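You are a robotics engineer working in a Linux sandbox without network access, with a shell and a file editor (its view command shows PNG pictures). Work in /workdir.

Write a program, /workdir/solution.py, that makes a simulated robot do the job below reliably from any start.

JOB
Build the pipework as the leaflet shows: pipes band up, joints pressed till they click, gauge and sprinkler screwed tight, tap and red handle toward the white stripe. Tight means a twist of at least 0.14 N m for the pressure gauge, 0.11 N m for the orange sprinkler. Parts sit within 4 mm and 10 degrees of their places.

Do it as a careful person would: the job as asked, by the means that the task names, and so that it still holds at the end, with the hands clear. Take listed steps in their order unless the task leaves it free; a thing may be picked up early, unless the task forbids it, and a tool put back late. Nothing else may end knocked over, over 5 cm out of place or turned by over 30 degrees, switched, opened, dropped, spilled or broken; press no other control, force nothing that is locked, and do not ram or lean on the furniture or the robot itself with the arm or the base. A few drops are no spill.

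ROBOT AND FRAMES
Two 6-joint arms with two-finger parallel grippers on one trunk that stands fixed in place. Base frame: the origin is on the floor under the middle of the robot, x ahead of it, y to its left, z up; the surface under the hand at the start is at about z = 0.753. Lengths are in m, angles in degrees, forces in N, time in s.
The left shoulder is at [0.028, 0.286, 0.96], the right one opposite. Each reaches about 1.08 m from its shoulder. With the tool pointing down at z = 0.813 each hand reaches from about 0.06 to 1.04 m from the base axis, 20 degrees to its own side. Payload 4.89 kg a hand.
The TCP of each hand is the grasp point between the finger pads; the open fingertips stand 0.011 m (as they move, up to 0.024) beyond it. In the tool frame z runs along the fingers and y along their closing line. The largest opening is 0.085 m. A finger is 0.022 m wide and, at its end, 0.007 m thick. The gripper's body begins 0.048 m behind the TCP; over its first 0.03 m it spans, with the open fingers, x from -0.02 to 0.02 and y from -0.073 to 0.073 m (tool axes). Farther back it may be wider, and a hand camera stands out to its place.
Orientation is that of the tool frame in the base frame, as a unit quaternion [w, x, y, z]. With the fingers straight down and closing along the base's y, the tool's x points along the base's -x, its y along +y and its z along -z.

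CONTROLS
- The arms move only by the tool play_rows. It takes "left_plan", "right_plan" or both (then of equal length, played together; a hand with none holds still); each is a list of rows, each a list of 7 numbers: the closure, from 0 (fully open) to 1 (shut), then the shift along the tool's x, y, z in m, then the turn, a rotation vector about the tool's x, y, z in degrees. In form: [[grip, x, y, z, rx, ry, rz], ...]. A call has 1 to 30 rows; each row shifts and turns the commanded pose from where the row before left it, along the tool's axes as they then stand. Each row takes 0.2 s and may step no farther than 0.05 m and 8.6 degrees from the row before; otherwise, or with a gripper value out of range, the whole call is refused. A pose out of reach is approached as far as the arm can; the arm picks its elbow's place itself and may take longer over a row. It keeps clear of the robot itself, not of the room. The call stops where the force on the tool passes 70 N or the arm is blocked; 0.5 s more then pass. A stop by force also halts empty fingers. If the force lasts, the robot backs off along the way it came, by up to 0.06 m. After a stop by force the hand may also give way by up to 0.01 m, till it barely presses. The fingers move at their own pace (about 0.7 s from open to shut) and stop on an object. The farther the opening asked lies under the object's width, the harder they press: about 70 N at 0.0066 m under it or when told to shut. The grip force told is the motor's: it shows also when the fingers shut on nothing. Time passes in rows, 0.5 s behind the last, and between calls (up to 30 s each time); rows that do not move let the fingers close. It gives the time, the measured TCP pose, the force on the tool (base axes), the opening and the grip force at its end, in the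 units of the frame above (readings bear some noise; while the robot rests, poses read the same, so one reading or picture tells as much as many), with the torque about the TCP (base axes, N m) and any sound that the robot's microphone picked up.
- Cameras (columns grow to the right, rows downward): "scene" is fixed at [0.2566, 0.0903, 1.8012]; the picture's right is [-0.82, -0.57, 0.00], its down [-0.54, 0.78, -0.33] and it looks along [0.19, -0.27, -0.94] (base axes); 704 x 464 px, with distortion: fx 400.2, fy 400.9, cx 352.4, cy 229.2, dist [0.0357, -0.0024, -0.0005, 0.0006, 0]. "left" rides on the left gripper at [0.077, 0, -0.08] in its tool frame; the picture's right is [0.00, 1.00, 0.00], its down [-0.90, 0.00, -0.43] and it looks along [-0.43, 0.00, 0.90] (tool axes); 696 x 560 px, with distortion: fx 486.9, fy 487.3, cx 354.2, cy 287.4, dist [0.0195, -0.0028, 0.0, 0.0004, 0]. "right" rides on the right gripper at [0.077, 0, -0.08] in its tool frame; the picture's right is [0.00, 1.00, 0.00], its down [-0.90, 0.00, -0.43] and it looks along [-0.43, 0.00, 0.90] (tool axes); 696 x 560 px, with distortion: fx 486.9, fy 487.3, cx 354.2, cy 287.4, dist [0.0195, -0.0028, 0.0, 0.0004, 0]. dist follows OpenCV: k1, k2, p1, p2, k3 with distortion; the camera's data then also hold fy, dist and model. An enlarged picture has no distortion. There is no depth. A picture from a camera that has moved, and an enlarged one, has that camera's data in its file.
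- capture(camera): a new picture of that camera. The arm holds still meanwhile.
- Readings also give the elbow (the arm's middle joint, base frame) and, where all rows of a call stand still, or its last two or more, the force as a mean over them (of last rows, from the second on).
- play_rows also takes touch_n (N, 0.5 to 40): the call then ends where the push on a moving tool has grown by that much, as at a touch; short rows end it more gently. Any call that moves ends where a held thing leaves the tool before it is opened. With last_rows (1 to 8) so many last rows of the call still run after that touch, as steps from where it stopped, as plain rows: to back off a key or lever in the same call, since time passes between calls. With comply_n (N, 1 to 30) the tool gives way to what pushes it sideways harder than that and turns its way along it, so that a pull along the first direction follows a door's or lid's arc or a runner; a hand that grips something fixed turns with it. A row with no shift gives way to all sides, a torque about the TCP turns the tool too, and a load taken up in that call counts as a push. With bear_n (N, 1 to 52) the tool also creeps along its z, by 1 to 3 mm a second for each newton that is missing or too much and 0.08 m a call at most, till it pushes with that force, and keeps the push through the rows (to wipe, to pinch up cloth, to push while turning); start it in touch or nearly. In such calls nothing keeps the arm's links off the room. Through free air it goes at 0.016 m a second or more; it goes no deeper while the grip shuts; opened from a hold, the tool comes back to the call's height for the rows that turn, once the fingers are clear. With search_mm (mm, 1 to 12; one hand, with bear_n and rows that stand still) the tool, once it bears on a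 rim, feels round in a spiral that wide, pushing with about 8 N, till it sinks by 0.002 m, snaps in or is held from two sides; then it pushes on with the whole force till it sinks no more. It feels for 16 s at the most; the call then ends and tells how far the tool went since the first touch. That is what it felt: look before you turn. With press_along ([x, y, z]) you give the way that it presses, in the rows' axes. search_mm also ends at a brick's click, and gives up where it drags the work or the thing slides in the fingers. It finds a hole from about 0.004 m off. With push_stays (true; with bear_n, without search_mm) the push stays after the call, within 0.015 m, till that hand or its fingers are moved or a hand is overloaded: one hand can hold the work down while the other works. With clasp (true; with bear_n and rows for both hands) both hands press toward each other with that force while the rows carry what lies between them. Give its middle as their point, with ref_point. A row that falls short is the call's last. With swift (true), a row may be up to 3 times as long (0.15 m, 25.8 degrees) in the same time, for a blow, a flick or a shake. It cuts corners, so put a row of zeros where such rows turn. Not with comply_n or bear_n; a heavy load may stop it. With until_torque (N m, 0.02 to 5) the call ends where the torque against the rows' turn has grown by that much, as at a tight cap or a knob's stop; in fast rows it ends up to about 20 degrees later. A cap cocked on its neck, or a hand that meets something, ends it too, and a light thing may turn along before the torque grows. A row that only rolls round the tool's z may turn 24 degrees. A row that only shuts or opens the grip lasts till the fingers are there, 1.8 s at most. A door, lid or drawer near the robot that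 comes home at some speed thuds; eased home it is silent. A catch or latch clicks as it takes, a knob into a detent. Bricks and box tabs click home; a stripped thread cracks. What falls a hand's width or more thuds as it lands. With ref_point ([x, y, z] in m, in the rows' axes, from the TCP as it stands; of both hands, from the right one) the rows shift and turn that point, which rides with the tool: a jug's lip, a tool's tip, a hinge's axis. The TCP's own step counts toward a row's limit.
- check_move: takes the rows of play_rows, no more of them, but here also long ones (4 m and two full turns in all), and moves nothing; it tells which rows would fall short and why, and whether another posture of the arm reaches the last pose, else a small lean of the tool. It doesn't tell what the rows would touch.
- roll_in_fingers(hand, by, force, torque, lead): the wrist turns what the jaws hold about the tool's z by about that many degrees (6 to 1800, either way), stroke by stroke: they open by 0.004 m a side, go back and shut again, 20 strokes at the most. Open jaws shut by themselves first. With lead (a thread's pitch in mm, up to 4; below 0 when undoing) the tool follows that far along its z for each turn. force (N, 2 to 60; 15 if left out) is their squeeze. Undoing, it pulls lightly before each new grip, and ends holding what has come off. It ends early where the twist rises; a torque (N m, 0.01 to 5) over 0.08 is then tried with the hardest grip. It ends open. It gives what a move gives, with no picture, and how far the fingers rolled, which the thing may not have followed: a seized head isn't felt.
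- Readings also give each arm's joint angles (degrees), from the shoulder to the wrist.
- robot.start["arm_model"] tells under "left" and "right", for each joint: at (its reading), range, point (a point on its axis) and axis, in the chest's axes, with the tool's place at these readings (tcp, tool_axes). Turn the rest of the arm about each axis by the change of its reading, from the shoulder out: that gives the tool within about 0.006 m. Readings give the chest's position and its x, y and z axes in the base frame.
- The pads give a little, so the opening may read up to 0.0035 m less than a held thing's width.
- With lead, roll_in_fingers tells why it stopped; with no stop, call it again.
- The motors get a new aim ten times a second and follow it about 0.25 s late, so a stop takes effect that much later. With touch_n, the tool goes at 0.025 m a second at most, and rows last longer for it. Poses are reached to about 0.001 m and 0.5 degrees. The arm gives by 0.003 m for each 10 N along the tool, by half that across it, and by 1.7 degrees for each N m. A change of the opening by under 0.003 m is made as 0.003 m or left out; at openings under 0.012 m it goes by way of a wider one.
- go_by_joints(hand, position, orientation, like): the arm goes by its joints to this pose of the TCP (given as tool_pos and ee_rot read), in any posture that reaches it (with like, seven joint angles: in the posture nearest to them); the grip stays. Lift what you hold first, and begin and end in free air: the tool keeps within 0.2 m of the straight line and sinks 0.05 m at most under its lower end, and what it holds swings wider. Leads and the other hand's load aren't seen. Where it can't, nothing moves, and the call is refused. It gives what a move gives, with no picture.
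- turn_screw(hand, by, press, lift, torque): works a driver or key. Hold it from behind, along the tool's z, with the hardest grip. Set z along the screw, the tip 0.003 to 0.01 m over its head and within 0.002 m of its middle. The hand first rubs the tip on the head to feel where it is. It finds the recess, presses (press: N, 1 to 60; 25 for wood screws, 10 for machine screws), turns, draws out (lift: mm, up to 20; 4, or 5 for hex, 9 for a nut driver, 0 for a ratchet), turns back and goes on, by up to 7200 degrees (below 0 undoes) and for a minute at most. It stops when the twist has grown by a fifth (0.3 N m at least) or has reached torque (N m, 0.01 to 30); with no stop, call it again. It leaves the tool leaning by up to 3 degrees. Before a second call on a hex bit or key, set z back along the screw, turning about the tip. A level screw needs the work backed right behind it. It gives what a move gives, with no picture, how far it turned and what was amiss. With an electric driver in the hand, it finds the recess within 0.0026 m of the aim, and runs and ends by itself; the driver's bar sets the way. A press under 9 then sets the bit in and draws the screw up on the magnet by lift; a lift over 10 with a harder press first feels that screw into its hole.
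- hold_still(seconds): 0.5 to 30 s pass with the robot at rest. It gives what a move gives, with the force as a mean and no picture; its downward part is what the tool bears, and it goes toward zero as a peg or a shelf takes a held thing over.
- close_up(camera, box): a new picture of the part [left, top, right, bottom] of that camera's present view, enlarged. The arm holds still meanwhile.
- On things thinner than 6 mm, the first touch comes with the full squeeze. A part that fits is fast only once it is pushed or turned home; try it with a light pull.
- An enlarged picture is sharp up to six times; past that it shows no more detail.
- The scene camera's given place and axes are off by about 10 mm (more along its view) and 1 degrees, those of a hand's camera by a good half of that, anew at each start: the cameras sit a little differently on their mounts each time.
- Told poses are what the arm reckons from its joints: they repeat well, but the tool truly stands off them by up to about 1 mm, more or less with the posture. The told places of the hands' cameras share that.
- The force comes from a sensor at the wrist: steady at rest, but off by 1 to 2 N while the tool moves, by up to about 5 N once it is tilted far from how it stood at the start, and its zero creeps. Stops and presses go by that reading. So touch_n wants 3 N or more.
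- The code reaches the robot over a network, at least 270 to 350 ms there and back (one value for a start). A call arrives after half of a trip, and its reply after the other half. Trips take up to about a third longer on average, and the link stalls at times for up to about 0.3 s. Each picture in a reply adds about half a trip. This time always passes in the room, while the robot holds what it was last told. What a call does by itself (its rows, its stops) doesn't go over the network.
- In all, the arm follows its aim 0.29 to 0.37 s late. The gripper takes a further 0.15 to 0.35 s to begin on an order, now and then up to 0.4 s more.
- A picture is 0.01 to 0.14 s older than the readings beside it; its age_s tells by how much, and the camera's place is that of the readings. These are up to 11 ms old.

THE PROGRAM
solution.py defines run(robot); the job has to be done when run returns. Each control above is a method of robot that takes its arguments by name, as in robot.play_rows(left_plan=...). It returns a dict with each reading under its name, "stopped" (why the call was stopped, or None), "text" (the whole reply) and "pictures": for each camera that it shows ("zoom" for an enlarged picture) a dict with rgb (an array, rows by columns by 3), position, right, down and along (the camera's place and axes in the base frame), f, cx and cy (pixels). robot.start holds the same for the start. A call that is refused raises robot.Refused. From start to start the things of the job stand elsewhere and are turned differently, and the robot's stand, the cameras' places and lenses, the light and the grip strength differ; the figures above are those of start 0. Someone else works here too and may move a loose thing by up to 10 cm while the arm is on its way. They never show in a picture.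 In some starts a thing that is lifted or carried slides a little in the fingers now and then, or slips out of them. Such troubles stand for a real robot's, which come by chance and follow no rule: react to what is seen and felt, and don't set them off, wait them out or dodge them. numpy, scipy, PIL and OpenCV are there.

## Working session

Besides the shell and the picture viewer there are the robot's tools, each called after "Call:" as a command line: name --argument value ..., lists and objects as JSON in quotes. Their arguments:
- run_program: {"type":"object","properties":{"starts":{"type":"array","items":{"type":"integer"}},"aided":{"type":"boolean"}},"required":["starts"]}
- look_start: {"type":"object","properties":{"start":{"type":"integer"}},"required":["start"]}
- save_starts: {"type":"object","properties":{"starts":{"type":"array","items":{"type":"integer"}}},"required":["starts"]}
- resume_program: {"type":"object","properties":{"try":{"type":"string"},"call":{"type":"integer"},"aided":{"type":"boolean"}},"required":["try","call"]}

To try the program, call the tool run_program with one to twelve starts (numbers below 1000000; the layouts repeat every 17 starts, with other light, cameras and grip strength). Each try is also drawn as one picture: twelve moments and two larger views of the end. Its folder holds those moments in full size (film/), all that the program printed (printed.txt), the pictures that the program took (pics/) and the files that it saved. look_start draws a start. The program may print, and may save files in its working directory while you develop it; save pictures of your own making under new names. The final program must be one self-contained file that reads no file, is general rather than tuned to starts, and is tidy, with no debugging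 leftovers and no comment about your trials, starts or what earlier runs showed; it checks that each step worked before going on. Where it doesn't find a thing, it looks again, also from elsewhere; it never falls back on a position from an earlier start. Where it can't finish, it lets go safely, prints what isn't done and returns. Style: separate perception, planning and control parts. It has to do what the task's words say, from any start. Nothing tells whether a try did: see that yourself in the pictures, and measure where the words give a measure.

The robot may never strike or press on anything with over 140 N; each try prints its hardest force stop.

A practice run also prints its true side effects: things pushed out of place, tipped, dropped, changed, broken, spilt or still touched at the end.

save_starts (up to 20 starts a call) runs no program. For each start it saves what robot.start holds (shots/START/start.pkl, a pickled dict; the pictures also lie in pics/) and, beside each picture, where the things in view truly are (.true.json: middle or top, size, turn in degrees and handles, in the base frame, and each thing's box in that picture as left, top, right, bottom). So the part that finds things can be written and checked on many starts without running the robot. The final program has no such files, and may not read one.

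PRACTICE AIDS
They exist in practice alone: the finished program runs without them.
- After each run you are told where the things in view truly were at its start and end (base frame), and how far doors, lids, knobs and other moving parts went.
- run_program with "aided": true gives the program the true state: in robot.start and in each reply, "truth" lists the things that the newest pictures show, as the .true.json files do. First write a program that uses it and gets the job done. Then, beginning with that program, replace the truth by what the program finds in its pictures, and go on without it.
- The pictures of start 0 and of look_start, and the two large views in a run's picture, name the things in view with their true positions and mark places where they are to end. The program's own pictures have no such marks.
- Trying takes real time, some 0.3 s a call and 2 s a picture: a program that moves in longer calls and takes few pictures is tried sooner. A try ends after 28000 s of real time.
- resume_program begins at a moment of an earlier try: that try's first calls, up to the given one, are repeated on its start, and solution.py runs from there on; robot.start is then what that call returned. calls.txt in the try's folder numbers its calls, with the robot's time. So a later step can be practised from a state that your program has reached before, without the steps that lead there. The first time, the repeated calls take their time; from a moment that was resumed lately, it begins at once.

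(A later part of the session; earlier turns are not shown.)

Call:
run_program --starts '[236,238,240,245,246,247,248,249,250,251,252,253]' --aided true

```text
start 236: the program ran to its end; ended at 1382 s after 546 calls; force stops 0; side effects: none; picture: runs/025_start236/film.png
truly, at the start (base frame, m): pipe header middle [0.607, 0.129, 0.786], turned 172.0 degrees; red-banded pipe middle [0.53, 0.357, 0.806], turned -57.0 degrees; white stop valve middle [0.728, -0.058, 0.799], turned -76.0 degrees; yellow-banded pipe middle [0.454, 0.474, 0.796], turned -57.0 degrees; elbow tap middle [0.732, -0.196, 0.819], turned -76.0 degrees; blue-banded pipe middle [0.614, 0.412, 0.801], turned -57.0 degrees; threaded socket middle [0.759, -0.111, 0.781], turned 103.0 degrees; pressure gauge middle [0.659, -0.075, 0.786], turned -76.0 degrees; green-banded pipe middle [0.538, 0.529, 0.821], turned -57.0 degrees; white reducer middle [0.716, -0.118, 0.779], turned -79.0 degrees; thin riser pipe middle [0.576, 0.47, 0.803], turned -57.0 degrees; orange sprinkler middle [0.504, -0.153, 0.77], turned -11.0 degrees; black-banded pipe middle [0.492, 0.416, 0.813], turned -57.0 degrees; pipe end cap middle [0.587, -0.093, 0.779], turned -76.0 degrees; pipe board middle [0.534, 0.443, 0.768], turned -57.0 degrees; fittings board middle [0.681, -0.141, 0.78], turned -76.0 degrees
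truly, at the end (base frame, m): pipe header middle [0.607, 0.13, 0.786], turned 172.0 degrees; red-banded pipe middle [0.719, 0.113, 0.84], turned -83.0 degrees; white stop valve middle [0.72, 0.123, 0.893], turned 171.0 degrees; yellow-banded pipe middle [0.719, 0.113, 0.936], turned -99.0 degrees; elbow tap middle [0.726, 0.162, 0.982], turned 172.0 degrees; blue-banded pipe middle [0.644, 0.124, 0.835], turned 92.0 degrees; threaded socket middle [0.644, 0.124, 0.871], turned -143.0 degrees; pressure gauge middle [0.644, 0.124, 0.898], turned 129.0 degrees; green-banded pipe middle [0.57, 0.135, 0.855], turned -98.0 degrees; white reducer middle [0.57, 0.135, 0.914], turned 67.0 degrees; thin riser pipe middle [0.57, 0.135, 0.955], turned -98.0 degrees; orange sprinkler middle [0.57, 0.135, 1.0], turned -7.0 degrees; black-banded pipe middle [0.496, 0.146, 0.847], turned -98.0 degrees; pipe end cap middle [0.496, 0.146, 0.89], turned -53.0 degrees
drops ['blue pipe', 'gauge', 'reducer']
Trying afresh: the blue pipe slipped out of the fingers.
Trying afresh: the reducer slipped out of the fingers.
Trying afresh: the gauge slipped out of the fingers.
The pipework is built.

start 238: the program ran to its end; ended at 1554 s after 595 calls; force stops 1, the hardest at 70 N; side effects: none; picture: runs/025_start238/film.png
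truly, at the start (base frame, m): pipe header middle [0.599, -0.173, 0.784], turned -141.0 degrees; red-banded pipe middle [0.549, 0.084, 0.804], turned -84.0 degrees; white stop valve middle [0.646, -0.379, 0.797], turned -91.0 degrees; yellow-banded pipe middle [0.535, 0.223, 0.794], turned -84.0 degrees; elbow tap middle [0.613, -0.513, 0.817], turned -92.0 degrees; blue-banded pipe middle [0.648, 0.094, 0.799], turned -84.0 degrees; threaded socket middle [0.446, -0.379, 0.773], turned 97.0 degrees; pressure gauge middle [0.576, -0.377, 0.784], turned -91.0 degrees; green-banded pipe middle [0.634, 0.233, 0.819], turned -84.0 degrees; white reducer middle [0.421, -0.414, 0.767], turned 96.0 degrees; thin riser pipe middle [0.641, 0.164, 0.801], turned -84.0 degrees; orange sprinkler middle [0.506, -0.54, 0.782], turned 158.0 degrees; black-banded pipe middle [0.542, 0.153, 0.811], turned -84.0 degrees; pipe end cap middle [0.501, -0.375, 0.777], turned -91.0 degrees; fittings board middle [0.579, -0.447, 0.778], turned -91.0 degrees; pipe board middle [0.592, 0.159, 0.766], turned -84.0 degrees
truly, at the end (base frame, m): pipe header middle [0.598, -0.172, 0.784], turned -142.0 degrees; red-banded pipe middle [0.686, -0.102, 0.838], turned -97.0 degrees; white stop valve middle [0.68, -0.095, 0.891], turned -142.0 degrees; yellow-banded pipe middle [0.686, -0.102, 0.934], turned -114.0 degrees; elbow tap middle [0.656, -0.064, 0.98], turned -142.0 degrees; blue-banded pipe middle [0.627, -0.149, 0.833], turned -97.0 degrees; threaded socket middle [0.627, -0.149, 0.869], turned -12.0 degrees; pressure gauge middle [0.627, -0.149, 0.896], turned 6.0 degrees; green-banded pipe middle [0.569, -0.195, 0.853], turned -127.0 degrees; white reducer middle [0.569,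 -0.195, 0.912], turned 79.0 degrees; thin riser pipe middle [0.569, -0.195, 0.953], turned 122.0 degrees; orange sprinkler middle [0.569, -0.195, 0.998], turned -29.0 degrees; black-banded pipe middle [0.51, -0.242, 0.845], turned -101.0 degrees; pipe end cap middle [0.51, -0.242, 0.888], turned -83.0 degrees
drops ['gauge', 'tap', 'riser']
Trying afresh: the gauge slipped out of the fingers.
Trying afresh: the riser slipped out of the fingers.
Trying afresh: the riser has shifted in the fingers.
Trying afresh: the tap slipped out of the fingers.
Trying afresh: the right hand fell short.
Trying afresh: it is not clear how the tap sits in the fingers.
The pipework is built.

start 240: the program ran to its end; ended at 1286 s after 495 calls; force stops 0; side effects: none; picture: runs/025_start240/film.png
truly, at the start (base frame, m): pipe header middle [0.482, 0.054, 0.787], turned 78.0 degrees; red-banded pipe middle [0.455, 0.28, 0.807], turned -65.0 degrees; white stop valve middle [0.611, -0.171, 0.8], turned -82.0 degrees; yellow-banded pipe middle [0.394, 0.407, 0.797], turned -65.0 degrees; elbow tap middle [0.6, -0.308, 0.821], turned -82.0 degrees; blue-banded pipe middle [0.545, 0.323, 0.802], turned -65.0 degrees; threaded socket middle [0.63, -0.239, 0.786], turned -82.0 degrees; pressure gauge middle [0.541, -0.18, 0.787], turned -82.0 degrees; green-banded pipe middle [0.485, 0.45, 0.822], turned -65.0 degrees; white reducer middle [0.496, -0.244, 0.78], turned 165.0 degrees; thin riser pipe middle [0.515, 0.386, 0.804], turned -65.0 degrees; orange sprinkler middle [0.501, -0.349, 0.785], turned 157.0 degrees; black-banded pipe middle [0.424, 0.343, 0.814], turned -65.0 degrees; pipe end cap middle [0.467, -0.19, 0.78], turned -82.0 degrees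; pipe board middle [0.47, 0.365, 0.769], turned -65.0 degrees; fittings board middle [0.555, -0.249, 0.781], turned -82.0 degrees
truly, at the end (base frame, m): pipe header middle [0.482, 0.054, 0.787], turned 78.0 degrees; red-banded pipe middle [0.458, -0.056, 0.841], turned -102.0 degrees; white stop valve middle [0.467, -0.058, 0.894], turned 78.0 degrees; yellow-banded pipe middle [0.457, -0.055, 0.937], turned -118.0 degrees; elbow tap middle [0.505, -0.066, 0.983], turned 77.0 degrees; blue-banded pipe middle [0.474, 0.018, 0.836], turned -51.0 degrees; threaded socket middle [0.474, 0.018, 0.872], turned -51.0 degrees; pressure gauge middle [0.474, 0.018, 0.899], turned -116.0 degrees; green-banded pipe middle [0.49, 0.091, 0.856], turned -102.0 degrees; white reducer middle [0.49, 0.091, 0.915], turned 92.0 degrees; thin riser pipe middle [0.49, 0.091, 0.957], turned -102.0 degrees; orange sprinkler middle [0.49, 0.091, 1.001], turned -11.0 degrees; black-banded pipe middle [0.506, 0.164, 0.848], turned -87.0 degrees; pipe end cap middle [0.506, 0.164, 0.891], turned -58.0 degrees
drops ['blue pipe', 'gauge', 'valve']
Trying afresh: the blue pipe slipped out of the fingers.
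Trying afresh: the valve slipped out of the fingers.
Trying afresh: the fingers did not close on the valve as planned.
Trying afresh: the gauge slipped out of the fingers.
The pipework is built.

start 245: the program ran to its end; ended at 1256 s after 497 calls; force stops 0; side effects: none; picture: runs/025_start245/film.png
truly, at the start (base frame, m): pipe header middle [0.667, -0.063, 0.778], turned 142.0 degrees; red-banded pipe middle [0.591, 0.186, 0.798], turned -75.0 degrees; white stop valve middle [0.782, -0.251, 0.791], turned -83.0 degrees; yellow-banded pipe middle [0.554, 0.321, 0.788], turned -75.0 degrees; elbow tap middle [0.769, -0.388, 0.812], turned -83.0 degrees; blue-banded pipe middle [0.688, 0.213, 0.793], turned -75.0 degrees; threaded socket middle [0.8, -0.319, 0.777], turned -83.0 degrees; pressure gauge middle [0.712, -0.259, 0.778], turned -83.0 degrees; green-banded pipe middle [0.651, 0.348, 0.813], turned -75.0 degrees; white reducer middle [0.572, -0.4, 0.761], turned -149.0 degrees; thin riser pipe middle [0.669, 0.28, 0.795], turned -75.0 degrees; orange sprinkler middle [0.583, -0.304, 0.769], turned 19.0 degrees; black-banded pipe middle [0.573, 0.254, 0.805], turned -75.0 degrees; pipe end cap middle [0.638, -0.268, 0.771], turned -83.0 degrees; fittings board middle [0.726, -0.328, 0.772], turned -83.0 degrees; pipe board middle [0.621, 0.267, 0.76], turned -75.0 degrees
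truly, at the end (base frame, m): pipe header middle [0.667, -0.063, 0.778], turned 142.0 degrees; red-banded pipe middle [0.757, -0.132, 0.832], turned -98.0 degrees; white stop valve middle [0.762, -0.124, 0.885], turned 142.0 degrees; yellow-banded pipe middle [0.756, -0.132, 0.928], turned -45.0 degrees; elbow tap middle [0.786, -0.094, 0.975], turned 142.0 degrees; blue-banded pipe middle [0.697, -0.086, 0.827], turned -161.0 degrees; threaded socket middle [0.697, -0.086, 0.863], turned -46.0 degrees; pressure gauge middle [0.697, -0.086, 0.89], turned -77.0 degrees; green-banded pipe middle [0.638, -0.041, 0.847], turned -113.0 degrees; white reducer middle [0.638, -0.041, 0.906], turned -59.0 degrees; thin riser pipe middle [0.638, -0.041, 0.948], turned -98.0 degrees; orange sprinkler middle [0.638, -0.041, 0.992], turned -165.0 degrees; black-banded pipe middle [0.578, 0.005, 0.839], turned -113.0 degrees
drops ['cap', 'yellow pipe', 'blue pipe']
Trying afresh: the blue pipe slipped out of the fingers.
Trying afresh: the cap slipped out of the fingers.
Trying afresh: the yellow pipe slipped out of the fingers.
The pipework is built.

start 246: the program ran to its end; ended at 1200 s after 462 calls; force stops 0; side effects: none; picture: runs/025_start246/film.png
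truly, at the start (base frame, m): pipe header middle [0.678, -0.198, 0.774], turned -46.0 degrees; red-banded pipe middle [0.62, 0.065, 0.793], turned -119.0 degrees; white stop valve middle [0.722, -0.429, 0.786], turned -104.0 degrees; yellow-banded pipe middle [0.687, 0.188, 0.783], turned -119.0 degrees; elbow tap middle [0.66, -0.552, 0.807], turned -104.0 degrees; blue-banded pipe middle [0.708, 0.018, 0.788], turned -119.0 degrees; threaded socket middle [0.721, -0.487, 0.769], turned 97.0 degrees; pressure gauge middle [0.653, -0.411, 0.774], turned -104.0 degrees; green-banded pipe middle [0.775, 0.141, 0.808], turned -119.0 degrees; white reducer middle [0.658, -0.489, 0.767], turned -123.0 degrees; thin riser pipe middle [0.741, 0.079, 0.791], turned -119.0 degrees; orange sprinkler middle [0.557, -0.496, 0.771], turned -125.0 degrees; black-banded pipe middle [0.653, 0.127, 0.801], turned -119.0 degrees; pipe end cap middle [0.581, -0.393, 0.766], turned -104.0 degrees; fittings board middle [0.641, -0.481, 0.767], turned -104.0 degrees; pipe board middle [0.697, 0.103, 0.756], turned -119.0 degrees
truly, at the end (base frame, m): pipe header middle [0.678, -0.198, 0.774], turned -47.0 degrees; red-banded pipe middle [0.601, -0.116, 0.828], turned -141.0 degrees; white stop valve middle [0.594, -0.122, 0.881], turned -46.0 degrees; elbow tap middle [0.566, -0.149, 0.97], turned -47.0 degrees; blue-banded pipe middle [0.652, -0.17, 0.823], turned -137.0 degrees; threaded socket middle [0.652, -0.17, 0.859], turned 108.0 degrees; pressure gauge middle [0.652, -0.17, 0.885], turned -11.0 degrees; green-banded pipe middle [0.703, -0.225, 0.843], turned 148.0 degrees; white reducer middle [0.703, -0.225, 0.902], turned -175.0 degrees; thin riser pipe middle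 [0.703, -0.225, 0.943], turned -137.0 degrees; orange sprinkler middle [0.703, -0.225, 0.988], turned -90.0 degrees; black-banded pipe middle [0.755, -0.28, 0.835], turned -159.0 degrees; pipe end cap middle [0.755, -0.28, 0.878], turned 176.0 degrees
drops ['reducer', 'black pipe', 'cap']
Trying afresh: the black pipe slipped out of the fingers.
Trying afresh: the cap slipped out of the fingers.
Trying afresh: the reducer slipped out of the fingers.
Trying afresh: the cap has shifted in the fingers.
The pipework is built.

start 247: the program ran to its end; ended at 1299 s after 505 calls; force stops 0; side effects: none; picture: runs/025_start247/film.png
truly, at the start (base frame, m): pipe header middle [0.571, 0.139, 0.778], turned -61.0 degrees; red-banded pipe middle [0.452, 0.392, 0.798], turned -75.0 degrees; white stop valve middle [0.701, -0.063, 0.791], turned -78.0 degrees; yellow-banded pipe middle [0.416, 0.527, 0.788], turned -75.0 degrees; elbow tap middle [0.702, -0.201, 0.811], turned -78.0 degrees; blue-banded pipe middle [0.549, 0.417, 0.793], turned -75.0 degrees; threaded socket middle [0.708, -0.128, 0.773], turned -29.0 degrees; pressure gauge middle [0.633, -0.078, 0.778], turned -78.0 degrees; green-banded pipe middle [0.513, 0.553, 0.813], turned -75.0 degrees; white reducer middle [0.597, -0.16, 0.771], turned 45.0 degrees; thin riser pipe middle [0.531, 0.485, 0.795], turned -75.0 degrees; orange sprinkler middle [0.555, -0.246, 0.776], turned 101.0 degrees; black-banded pipe middle [0.434, 0.459, 0.805], turned -75.0 degrees; pipe end cap middle [0.559, -0.094, 0.771], turned -78.0 degrees; fittings board middle [0.653, -0.145, 0.771], turned -78.0 degrees; pipe board middle [0.483, 0.472, 0.76], turned -75.0 degrees
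truly, at the end (base frame, m): pipe header middle [0.569, 0.136, 0.778], turned -60.0 degrees; red-banded pipe middle [0.513, 0.233, 0.832], turned -91.0 degrees; white stop valve middle [0.505, 0.228, 0.885], turned -60.0 degrees; yellow-banded pipe middle [0.513, 0.233, 0.928], turned -119.0 degrees; elbow tap middle [0.471, 0.209, 0.974], turned -60.0 degrees; blue-banded pipe middle [0.55, 0.168, 0.827], turned -107.0 degrees; threaded socket middle [0.55, 0.168, 0.863], turned 75.0 degrees; pressure gauge middle [0.55, 0.168, 0.889], turned -5.0 degrees; green-banded pipe middle [0.588, 0.103, 0.847], turned -120.0 degrees; white reducer middle [0.588, 0.103, 0.906], turned 75.0 degrees; thin riser pipe middle [0.588, 0.103, 0.947], turned -120.0 degrees; orange sprinkler middle [0.588, 0.103, 0.992], turned -87.0 degrees; black-banded pipe middle [0.625, 0.038, 0.839], turned -122.0 degrees; pipe end cap middle [0.625, 0.038, 0.882], turned -62.0 degrees
drops ['gauge', 'riser', 'reducer']
Trying afresh: the red pipe does not sit right.
Trying afresh: the cap is not where it was.
Trying afresh: the reducer slipped out of the fingers.
Trying afresh: the gauge slipped out of the fingers.
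Trying afresh: the riser slipped out of the fingers.
The pipework is built.

start 248: the program ran to its end; ended at 1360 s after 524 calls; force stops 0; side effects: none; picture: runs/025_start248/film.png
truly, at the start (base frame, m): pipe header middle [0.583, 0.145, 0.776], turned 176.0 degrees; red-banded pipe middle [0.432, 0.321, 0.795], turned -78.0 degrees; white stop valve middle [0.664, -0.066, 0.788], turned -78.0 degrees; yellow-banded pipe middle [0.403, 0.458, 0.785], turned -78.0 degrees; elbow tap middle [0.663, -0.204, 0.809], turned -78.0 degrees; blue-banded pipe middle [0.53, 0.342, 0.79], turned -78.0 degrees; threaded socket middle [0.676, -0.12, 0.77], turned -173.0 degrees; pressure gauge middle [0.596, -0.08, 0.775], turned -78.0 degrees; green-banded pipe middle [0.501, 0.479, 0.81], turned -78.0 degrees; white reducer middle [0.618, -0.266, 0.766], turned -2.0 degrees; thin riser pipe middle [0.516, 0.41, 0.793], turned -78.0 degrees; orange sprinkler middle [0.458, -0.215, 0.759], turned 87.0 degrees; black-banded pipe middle [0.418, 0.39, 0.803], turned -78.0 degrees; pipe end cap middle [0.522, -0.095, 0.768], turned -78.0 degrees; fittings board middle [0.615, -0.148, 0.769], turned -78.0 degrees; pipe board middle [0.467, 0.4, 0.758], turned -78.0 degrees
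truly, at the end (base frame, m): pipe header middle [0.583, 0.145, 0.776], turned 176.0 degrees; red-banded pipe middle [0.695, 0.136, 0.829], turned -94.0 degrees; white stop valve middle [0.696, 0.146, 0.882], turned 175.0 degrees; yellow-banded pipe middle [0.695, 0.136, 0.925], turned -124.0 degrees; elbow tap middle [0.699, 0.185, 0.972], turned 175.0 degrees; blue-banded pipe middle [0.62, 0.142, 0.824], turned -94.0 degrees; threaded socket middle [0.62, 0.142, 0.86], turned 70.0 degrees; pressure gauge middle [0.62, 0.142, 0.887], turned -58.0 degrees; green-banded pipe middle [0.545, 0.148, 0.844], turned -125.0 degrees; white reducer middle [0.545, 0.148, 0.903], turned 10.0 degrees; thin riser pipe middle [0.545, 0.148, 0.945], turned -115.0 degrees; orange sprinkler middle [0.545, 0.148, 0.99], turned 100.0 degrees; black-banded pipe middle [0.471, 0.154, 0.837], turned -109.0 degrees; pipe end cap middle [0.471, 0.154, 0.879], turned 63.0 degrees
drops ['cap', 'riser', 'reducer']
Trying afresh: the cap slipped out of the fingers.
Trying afresh: the reducer is not where it was.
Trying afresh: the reducer slipped out of the fingers.
Trying afresh: the left hand fell short.
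Trying afresh: the riser slipped out of the fingers.
The pipework is built.

start 249: the program ran to its end; ended at 552 s after 227 calls; force stops 0; side effects: none; picture: runs/025_start249/film.png
truly, at the start (base frame, m): pipe header middle [0.625, 0.101, 0.785], turned 153.0 degrees; red-banded pipe middle [0.511, 0.309, 0.804], turned -71.0 degrees; white stop valve middle [0.716, -0.114, 0.797], turned -78.0 degrees; yellow-banded pipe middle [0.465, 0.441, 0.794], turned -71.0 degrees; elbow tap middle [0.714, -0.252, 0.818], turned -78.0 degrees; blue-banded pipe middle [0.605, 0.342, 0.799], turned -71.0 degrees; threaded socket middle [0.528, -0.218, 0.772], turned 116.0 degrees; pressure gauge middle [0.647, -0.128, 0.785], turned -78.0 degrees; green-banded pipe middle [0.559, 0.474, 0.819], turned -71.0 degrees; white reducer middle [0.588, -0.211, 0.778], turned -144.0 degrees; thin riser pipe middle [0.582, 0.408, 0.802], turned -71.0 degrees; orange sprinkler middle [0.521, -0.287, 0.768], turned -79.0 degrees; black-banded pipe middle [0.488, 0.375, 0.812], turned -71.0 degrees; pipe end cap middle [0.573, -0.144, 0.777], turned -78.0 degrees; fittings board middle [0.666, -0.196, 0.778], turned -78.0 degrees; pipe board middle [0.535, 0.391, 0.767], turned -71.0 degrees
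truly, at the end (base frame, m): pipe header middle [0.625, 0.101, 0.785], turned 153.0 degrees; red-banded pipe middle [0.725, 0.049, 0.838], turned -87.0 degrees; white stop valve middle [0.716, -0.114, 0.797], turned -78.0 degrees; yellow-banded pipe middle [0.465, 0.441, 0.794], turned -71.0 degrees; elbow tap middle [0.714, -0.252, 0.818], turned -78.0 degrees; blue-banded pipe middle [0.796, 0.186, 0.764], turned 11.0 degrees; threaded socket middle [0.528, -0.218, 0.772], turned 116.0 degrees; pressure gauge middle [0.647, -0.128, 0.785], turned -78.0 degrees; green-banded pipe middle [0.592, 0.118, 0.853], turned -102.0 degrees; white reducer middle [0.588, -0.211, 0.778], turned -144.0 degrees; thin riser pipe middle [0.582, 0.408, 0.802], turned -71.0 degrees; orange sprinkler middle [0.521, -0.287, 0.768], turned -79.0 degrees; black-banded pipe middle [0.525, 0.152, 0.846], turned 119.0 degrees; pipe end cap middle [0.573, -0.144, 0.777], turned -78.0 degrees
drops ['valve', 'blue pipe', 'black pipe']
Trying afresh: the blue pipe slipped out of the fingers.
Trying afresh: the black pipe slipped out of the fingers.
Trying afresh: there is no way to take the blue pipe.
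Trying afresh: there is no way to take the blue pipe.
Trying afresh: there is no way to take the blue pipe.
Trying afresh: there is no way to take the blue pipe.
Trying afresh: there is no way to take the blue pipe.
Trying afresh: there is no way to take the blue pipe.
Trying afresh: there is no way to take the blue pipe.
Trying afresh: there is no way to take the blue pipe.
Stopping: the blue pipe could not be built in.
Not built in: blue pipe, valve, socket, reducer, cap, gauge, yellow pipe, riser, sprinkler, tap.

start 250: the program ran to its end; ended at 1759 s after 658 calls; force stops 0; side effects: none; picture: runs/025_start250/film.png
truly, at the start (base frame, m): pipe header middle [0.629, 0.03, 0.783], turned 14.0 degrees; red-banded pipe middle [0.49, 0.2, 0.803], turned -75.0 degrees; white stop valve middle [0.723, -0.174, 0.796], turned -80.0 degrees; yellow-banded pipe middle [0.453, 0.335, 0.793], turned -75.0 degrees; elbow tap middle [0.716, -0.312, 0.817], turned -81.0 degrees; blue-banded pipe middle [0.587, 0.227, 0.798], turned -75.0 degrees; threaded socket middle [0.737, -0.257, 0.778], turned -61.0 degrees; pressure gauge middle [0.653, -0.185, 0.783], turned -80.0 degrees; green-banded pipe middle [0.55, 0.362, 0.818], turned -75.0 degrees; white reducer middle [0.591, -0.335, 0.776], turned 170.0 degrees; thin riser pipe middle [0.568, 0.294, 0.8], turned -75.0 degrees; orange sprinkler middle [0.534, -0.264, 0.77], turned 119.0 degrees; black-banded pipe middle [0.472, 0.268, 0.81], turned -75.0 degrees; pipe end cap middle [0.579, -0.198, 0.776], turned -80.0 degrees; fittings board middle [0.67, -0.254, 0.777], turned -80.0 degrees; pipe board middle [0.52, 0.281, 0.765], turned -75.0 degrees
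truly, at the end (base frame, m): pipe header middle [0.628, 0.028, 0.783], turned 13.0 degrees; red-banded pipe middle [0.518, 0.002, 0.837], turned -91.0 degrees; white stop valve middle [0.521, -0.008, 0.89], turned 13.0 degrees; yellow-banded pipe middle [0.518, 0.002, 0.933], turned 49.0 degrees; elbow tap middle [0.529, -0.046, 0.979], turned 13.0 degrees; blue-banded pipe middle [0.591, 0.019, 0.832], turned -91.0 degrees; threaded socket middle [0.591, 0.019, 0.868], turned 34.0 degrees; pressure gauge middle [0.591, 0.019, 0.895], turned 49.0 degrees; green-banded pipe middle [0.664, 0.036, 0.852], turned -105.0 degrees; white reducer middle [0.664, 0.036, 0.911], turned 148.0 degrees; thin riser pipe middle [0.664, 0.036, 0.953], turned -91.0 degrees; orange sprinkler middle [0.664, 0.036, 0.997], turned 155.0 degrees; black-banded pipe middle [0.738, 0.053, 0.844], turned -92.0 degrees; pipe end cap middle [0.738, 0.053, 0.887], turned -77.0 degrees
drops ['valve', 'yellow pipe', 'green pipe']
Trying afresh: the green pipe slipped out of the fingers.
Trying afresh: the valve slipped out of the fingers.
Trying afresh: the yellow pipe slipped out of the fingers.
The pipework is built.

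start 251: the program ran to its end; ended at 1124 s after 446 calls; force stops 0; side effects: none; picture: runs/025_start251/film.png
truly, at the start (base frame, m): pipe header middle [0.648, 0.175, 0.786], turned -6.0 degrees; red-banded pipe middle [0.556, 0.335, 0.805], turned -84.0 degrees; white stop valve middle [0.762, -0.044, 0.798], turned -80.0 degrees; yellow-banded pipe middle [0.54, 0.474, 0.795], turned -84.0 degrees; elbow tap middle [0.756, -0.182, 0.819], turned -80.0 degrees; blue-banded pipe middle [0.655, 0.346, 0.8], turned -84.0 degrees; threaded socket middle [0.621, -0.114, 0.781], turned -87.0 degrees; pressure gauge middle [0.693, -0.056, 0.786], turned -80.0 degrees; green-banded pipe middle [0.64, 0.485, 0.82], turned -84.0 degrees; white reducer middle [0.63, -0.198, 0.779], turned -50.0 degrees; thin riser pipe middle [0.647, 0.416, 0.803], turned -84.0 degrees; orange sprinkler middle [0.697, -0.13, 0.783], turned 156.0 degrees; black-banded pipe middle [0.548, 0.405, 0.813], turned -84.0 degrees; pipe end cap middle [0.619, -0.068, 0.778], turned -80.0 degrees; pipe board middle [0.598, 0.41, 0.768], turned -84.0 degrees; fittings board middle [0.71, -0.124, 0.779], turned -80.0 degrees
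truly, at the end (base frame, m): pipe header middle [0.648, 0.175, 0.786], turned -6.0 degrees; white stop valve middle [0.535, 0.177, 0.893], turned -6.0 degrees; elbow tap middle [0.531, 0.138, 0.982], turned -6.0 degrees; pressure gauge middle [0.611, 0.179, 0.897], turned -56.0 degrees; green-banded pipe middle [0.686, 0.171, 0.855], turned -94.0 degrees; white reducer middle [0.686, 0.171, 0.914], turned 84.0 degrees; thin riser pipe middle [0.686, 0.171, 0.955], turned -111.0 degrees; orange sprinkler middle [0.686, 0.171, 1.0], turned -115.0 degrees; black-banded pipe middle [0.76, 0.163, 0.847], turned -111.0 degrees; pipe end cap middle [0.76, 0.163, 0.89], turned -81.0 degrees
drops ['valve', 'tap', 'green pipe']
Trying afresh: the green pipe slipped out of the fingers.
Trying afresh: the valve slipped out of the fingers.
Trying afresh: the cap has shifted in the fingers.
Trying afresh: the tap slipped out of the fingers.
The pipework is built.

start 252: the program ran to its end; ended at 556 s after 222 calls; force stops 0; side effects: none; picture: runs/025_start252/film.png
truly, at the start (base frame, m): pipe header middle [0.664, 0.04, 0.789], turned 14.0 degrees; red-banded pipe middle [0.59, 0.26, 0.808], turned -74.0 degrees; white stop valve middle [0.693, -0.114, 0.801], turned -82.0 degrees; yellow-banded pipe middle [0.552, 0.394, 0.798], turned -74.0 degrees; elbow tap middle [0.683, -0.252, 0.822], turned -82.0 degrees; blue-banded pipe middle [0.686, 0.286, 0.803], turned -74.0 degrees; threaded socket middle [0.591, -0.3, 0.783], turned -37.0 degrees; pressure gauge middle [0.624, -0.124, 0.788], turned -82.0 degrees; green-banded pipe middle [0.649, 0.421, 0.823], turned -74.0 degrees; white reducer middle [0.656, -0.178, 0.782],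 turned 172.0 degrees; thin riser pipe middle [0.667, 0.354, 0.806], turned -74.0 degrees; orange sprinkler middle [0.481, -0.29, 0.772], turned 99.0 degrees; black-banded pipe middle [0.571, 0.327, 0.816], turned -74.0 degrees; pipe end cap middle [0.549, -0.134, 0.781], turned -82.0 degrees; fittings board middle [0.638, -0.192, 0.782], turned -82.0 degrees; pipe board middle [0.619, 0.34, 0.771], turned -74.0 degrees
truly, at the end (base frame, m): pipe header middle [0.664, 0.04, 0.789], turned 14.0 degrees; red-banded pipe middle [0.554, 0.013, 0.842], turned -92.0 degrees; white stop valve middle [0.556, 0.004, 0.895], turned 13.0 degrees; yellow-banded pipe middle [0.552, 0.394, 0.798], turned -74.0 degrees; elbow tap middle [0.683, -0.252, 0.822], turned -82.0 degrees; blue-banded pipe middle [0.627, 0.031, 0.837], turned -91.0 degrees; threaded socket middle [0.566, -0.441, 0.773], turned -79.0 degrees; pressure gauge middle [0.624, -0.124, 0.788], turned -82.0 degrees; green-banded pipe middle [0.7, 0.049, 0.857], turned -106.0 degrees; white reducer middle [0.656, -0.178, 0.782], turned 172.0 degrees; thin riser pipe middle [0.667, 0.354, 0.806], turned -74.0 degrees; orange sprinkler middle [0.481, -0.29, 0.772], turned 99.0 degrees; black-banded pipe middle [0.773, 0.066, 0.85], turned -91.0 degrees; pipe end cap middle [0.773, 0.066, 0.892], turned -76.0 degrees
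drops ['socket', 'sprinkler', 'tap']
Trying afresh: the socket slipped out of the fingers.
Stopping: the socket is nowhere to be seen.
Not built in: socket, reducer, gauge, yellow pipe, riser, sprinkler, tap.

start 253: the program ran to its end; ended at 1627 s after 617 calls; force stops 0; side effects: none; picture: runs/025_start253/film.png
truly, at the start (base frame, m): pipe header middle [0.607, 0.129, 0.786], turned 172.0 degrees; red-banded pipe middle [0.53, 0.357, 0.806], turned -57.0 degrees; white stop valve middle [0.728, -0.058, 0.799], turned -76.0 degrees; yellow-banded pipe middle [0.454, 0.474, 0.796], turned -57.0 degrees; elbow tap middle [0.732, -0.196, 0.819], turned -76.0 degrees; blue-banded pipe middle [0.614, 0.412, 0.801], turned -57.0 degrees; threaded socket middle [0.759, -0.111, 0.781], turned 103.0 degrees; pressure gauge middle [0.659, -0.075, 0.786], turned -76.0 degrees; green-banded pipe middle [0.538, 0.529, 0.821], turned -57.0 degrees; white reducer middle [0.716, -0.118, 0.779], turned -79.0 degrees; thin riser pipe middle [0.576, 0.47, 0.803], turned -57.0 degrees; orange sprinkler middle [0.505, -0.151, 0.769], turned -56.0 degrees; black-banded pipe middle [0.492, 0.416, 0.813], turned -57.0 degrees; pipe end cap middle [0.587, -0.093, 0.779], turned -76.0 degrees; pipe board middle [0.534, 0.443, 0.768], turned -57.0 degrees; fittings board middle [0.681, -0.141, 0.78], turned -76.0 degrees
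truly, at the end (base frame, m): pipe header middle [0.606, 0.132, 0.786], turned 169.0 degrees; red-banded pipe middle [0.717, 0.111, 0.84], turned -86.0 degrees; white stop valve middle [0.719, 0.12, 0.893], turned 170.0 degrees; yellow-banded pipe middle [0.717, 0.111, 0.936], turned 165.0 degrees; elbow tap middle [0.726, 0.158, 0.982], turned 169.0 degrees; blue-banded pipe middle [0.643, 0.125, 0.835], turned -86.0 degrees; threaded socket middle [0.643, 0.125, 0.871], turned -146.0 degrees; pressure gauge middle [0.643, 0.125, 0.898], turned -65.0 degrees; green-banded pipe middle [0.57, 0.139, 0.855], turned -101.0 degrees; white reducer middle [0.57, 0.139, 0.914], turned 73.0 degrees; thin riser pipe middle [0.57, 0.139, 0.955], turned -88.0 degrees; orange sprinkler middle [0.57, 0.139, 1.0], turned -110.0 degrees; black-banded pipe middle [0.496, 0.153, 0.847], turned -86.0 degrees; pipe end cap middle [0.496, 0.153, 0.89], turned -56.0 degrees
drops ['riser', 'yellow pipe', 'valve']
Trying afresh: the valve slipped out of the fingers.
Trying afresh: the yellow pipe slipped out of the fingers.
Trying afresh: the riser slipped out of the fingers.
The pipework is built.
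```

```bash
cd /workdir && ls && wc -l src/*
```

```text
base.py
build.py
cal.pkl
cal6r.pkl
col.pkl
data.py
dev.py
drop.py
exp.py
gt.pkl
ih.py
lg
lib.py
lk.py
meas.py
mont.py
pics
q1.py
r1.py
r2.py
r3.py
r4.py
r5.py
r6.py
r7.py
r8.py
r9.py
refine.py
runs
shots
smoke.py
solution.py
src
st.py
start0
sub.py
t1.py
t10.py
t11.py
t12.py
t13.py
t2.py
t3.py
t4.py
t5.py
t6.py
t7.py
t8.py
t9.py
tools_show.py
tw
v
   298 src/10_geometry.py
   137 src/20_parts.py
   132 src/25_body.py
   199 src/30_vision.py
   212 src/35_search.py
   236 src/40_world.py
   409 src/50_planning.py
   212 src/60_arm.py
   102 src/65_scout.py
   299 src/70_job.py
  2236 total
```

```bash
cd /workdir && cat src/65_scout.py
```

```text
# ======================================================================================
# Control: looking for things
# ======================================================================================

# Points of the table that the left and the right hand look at first, and if need be next.
SURVEYS = [([(0.6, 0.4), (0.6, 0.15)], [(0.55, -0.25), (0.6, -0.05)]),
           ([(0.52, 0.48), (0.7, 0.25)], [(0.68, -0.22), (0.5, 0.0)])]


class Scout:
    """Carries the cameras to where they show what has to be known."""

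    def __init__(self, rig):
        self.rig, self.world = rig, rig.world

    def survey(self):
        """Find the header and the boards, calibrate both cameras on them, and find the parts."""
        for targets in SURVEYS:
            try:
                guesses = self.overview(targets)
                self.settle_in(self.rig.right, "fittings board", guesses)
                self.settle_in(self.rig.left, "pipe board", {**guesses, "header": [self.world["header"]]})
                return
            except Setback as setback:
                print(f"Looking again: {setback}.")
        raise Setback("the header and the boards were not found")

    def overview(self, targets):
        """Rough guesses of where each fixture is."""
        views, guesses = [], {}
        for arm, points in zip((self.rig.left, self.rig.right), targets):
            own = self.rig.look_from(arm, [looking_at(np.r_[point, TABLE_HEIGHT], 0.55, 0, 16) for point in points])
            arm.mount.balance(own)
            views += own
        self.world.things.clear()
        for name in FIXTURES:
            guesses[name] = self.world.guess_fixture(name, views)
            self.world.put(guesses[name][0])
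        self.world.set_bounds()
        return guesses

    def find_fixture(self, arm, guesses):
        """Check guesses of a fixture's place from above, and give the view that shows it."""
        for guess in guesses:
            for view in self.rig.look_around(arm, guess.middle, 0.42, 1, pitches=(CAMERA_PITCH, 10)):
                if self.world.find_fixture(guess, view):
                    return view
        raise Setback(f"the {guesses[0].name} was not found")

    def settle_in(self, arm, board, guesses):
        """Calibrate an arm's camera on the header and a board, and find that board's parts."""
        rig, world = self.rig, self.world
        views = [self.find_fixture(arm, guesses["header"])]
        views += rig.look_around(arm, world["header"].middle, 0.3, 3, pitches=(-5, 8))
        board_views = [self.find_fixture(arm, guesses[board])]
        centre = world[board].middle - 0.03 * X
        board_views += rig.look_around(arm, centre, 0.37, 2, pitches=(0, 10))
        for thing in calibrate([world["header"], world[board]], views + board_views):
            if best_of([thing], views + board_views)[0] < PLAUSIBLE:
                raise Setback(f"the views of the {thing.name} do not agree")
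            world.put(thing)
        if board == "fittings board":
            world.orient_board(board, board_views)
            world.set_bounds(board_views)
        world.last_seen.update({part.name: centre for part in PARTS if part.board == board})
        world.review(board_views, centre, 0.23)

    def take_stock(self, centre, arm, reach=0.2):
        """Look afresh at all that is around a place, and give the views."""
        centre = np.r_[centre[:2], self.world.table + 0.04]
        views = self.rig.look_around(arm, centre, 0.36, 3, pitches=(5, 15))
        for name in FIXTURES:
            fixture = self.world[name]
            if fixture.distance(centre[None])[0] < 0.07 and not self.world.follow_fixture(name, views):
                self.world.follow_fixture(name, self.rig.look_around(arm, fixture.middle, 0.42, 3, pitches=(15, 5)))
        self.world.review(views, centre, reach)
        return views

    def search(self, part):
        """Look for a missing part where it was last seen, and then all along the table."""
        world, last = self.world, self.world.last_seen[part.name]
        ends = world["pipe board"].middle, world["fittings board"].middle
        row = [ends[0] + share * (ends[1] - ends[0]) + ahead * X
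               for share in (-0.25, 0.25, 0.7, 1.15) for ahead in (-0.06, 0.14)]
        for centre in [last] + sorted(row, key=lambda point: np.linalg.norm(point - last)):
            world.last_seen[part.name] = centre
            views = self.take_stock(centre, self.rig.arms_by_nearness(centre)[0])
            for reach in (0.12, 0.26):
                if part.name in world or world.find_loose(part, views, centre, reach, PLAUSIBLE):
                    self.examine(part)
                if part.name in world:
                    return
        raise Hopeless(f"the {part.name} is nowhere to be seen")

    def examine(self, part, arm=None):
        """Make sure from close by how a loose part rests."""
        centre = self.world[part.name].middle
        views = self.rig.look_around(arm or self.rig.arms_by_nearness(centre)[0], centre, 0.21, 3, name=part.name)
        self.world.review(views, centre, 0.09)
        if part.name in self.world:
            self.world.find_loose(part, views, self.world[part.name].middle, 0.02)
        self.world.doubtful.discard(part.name)
```

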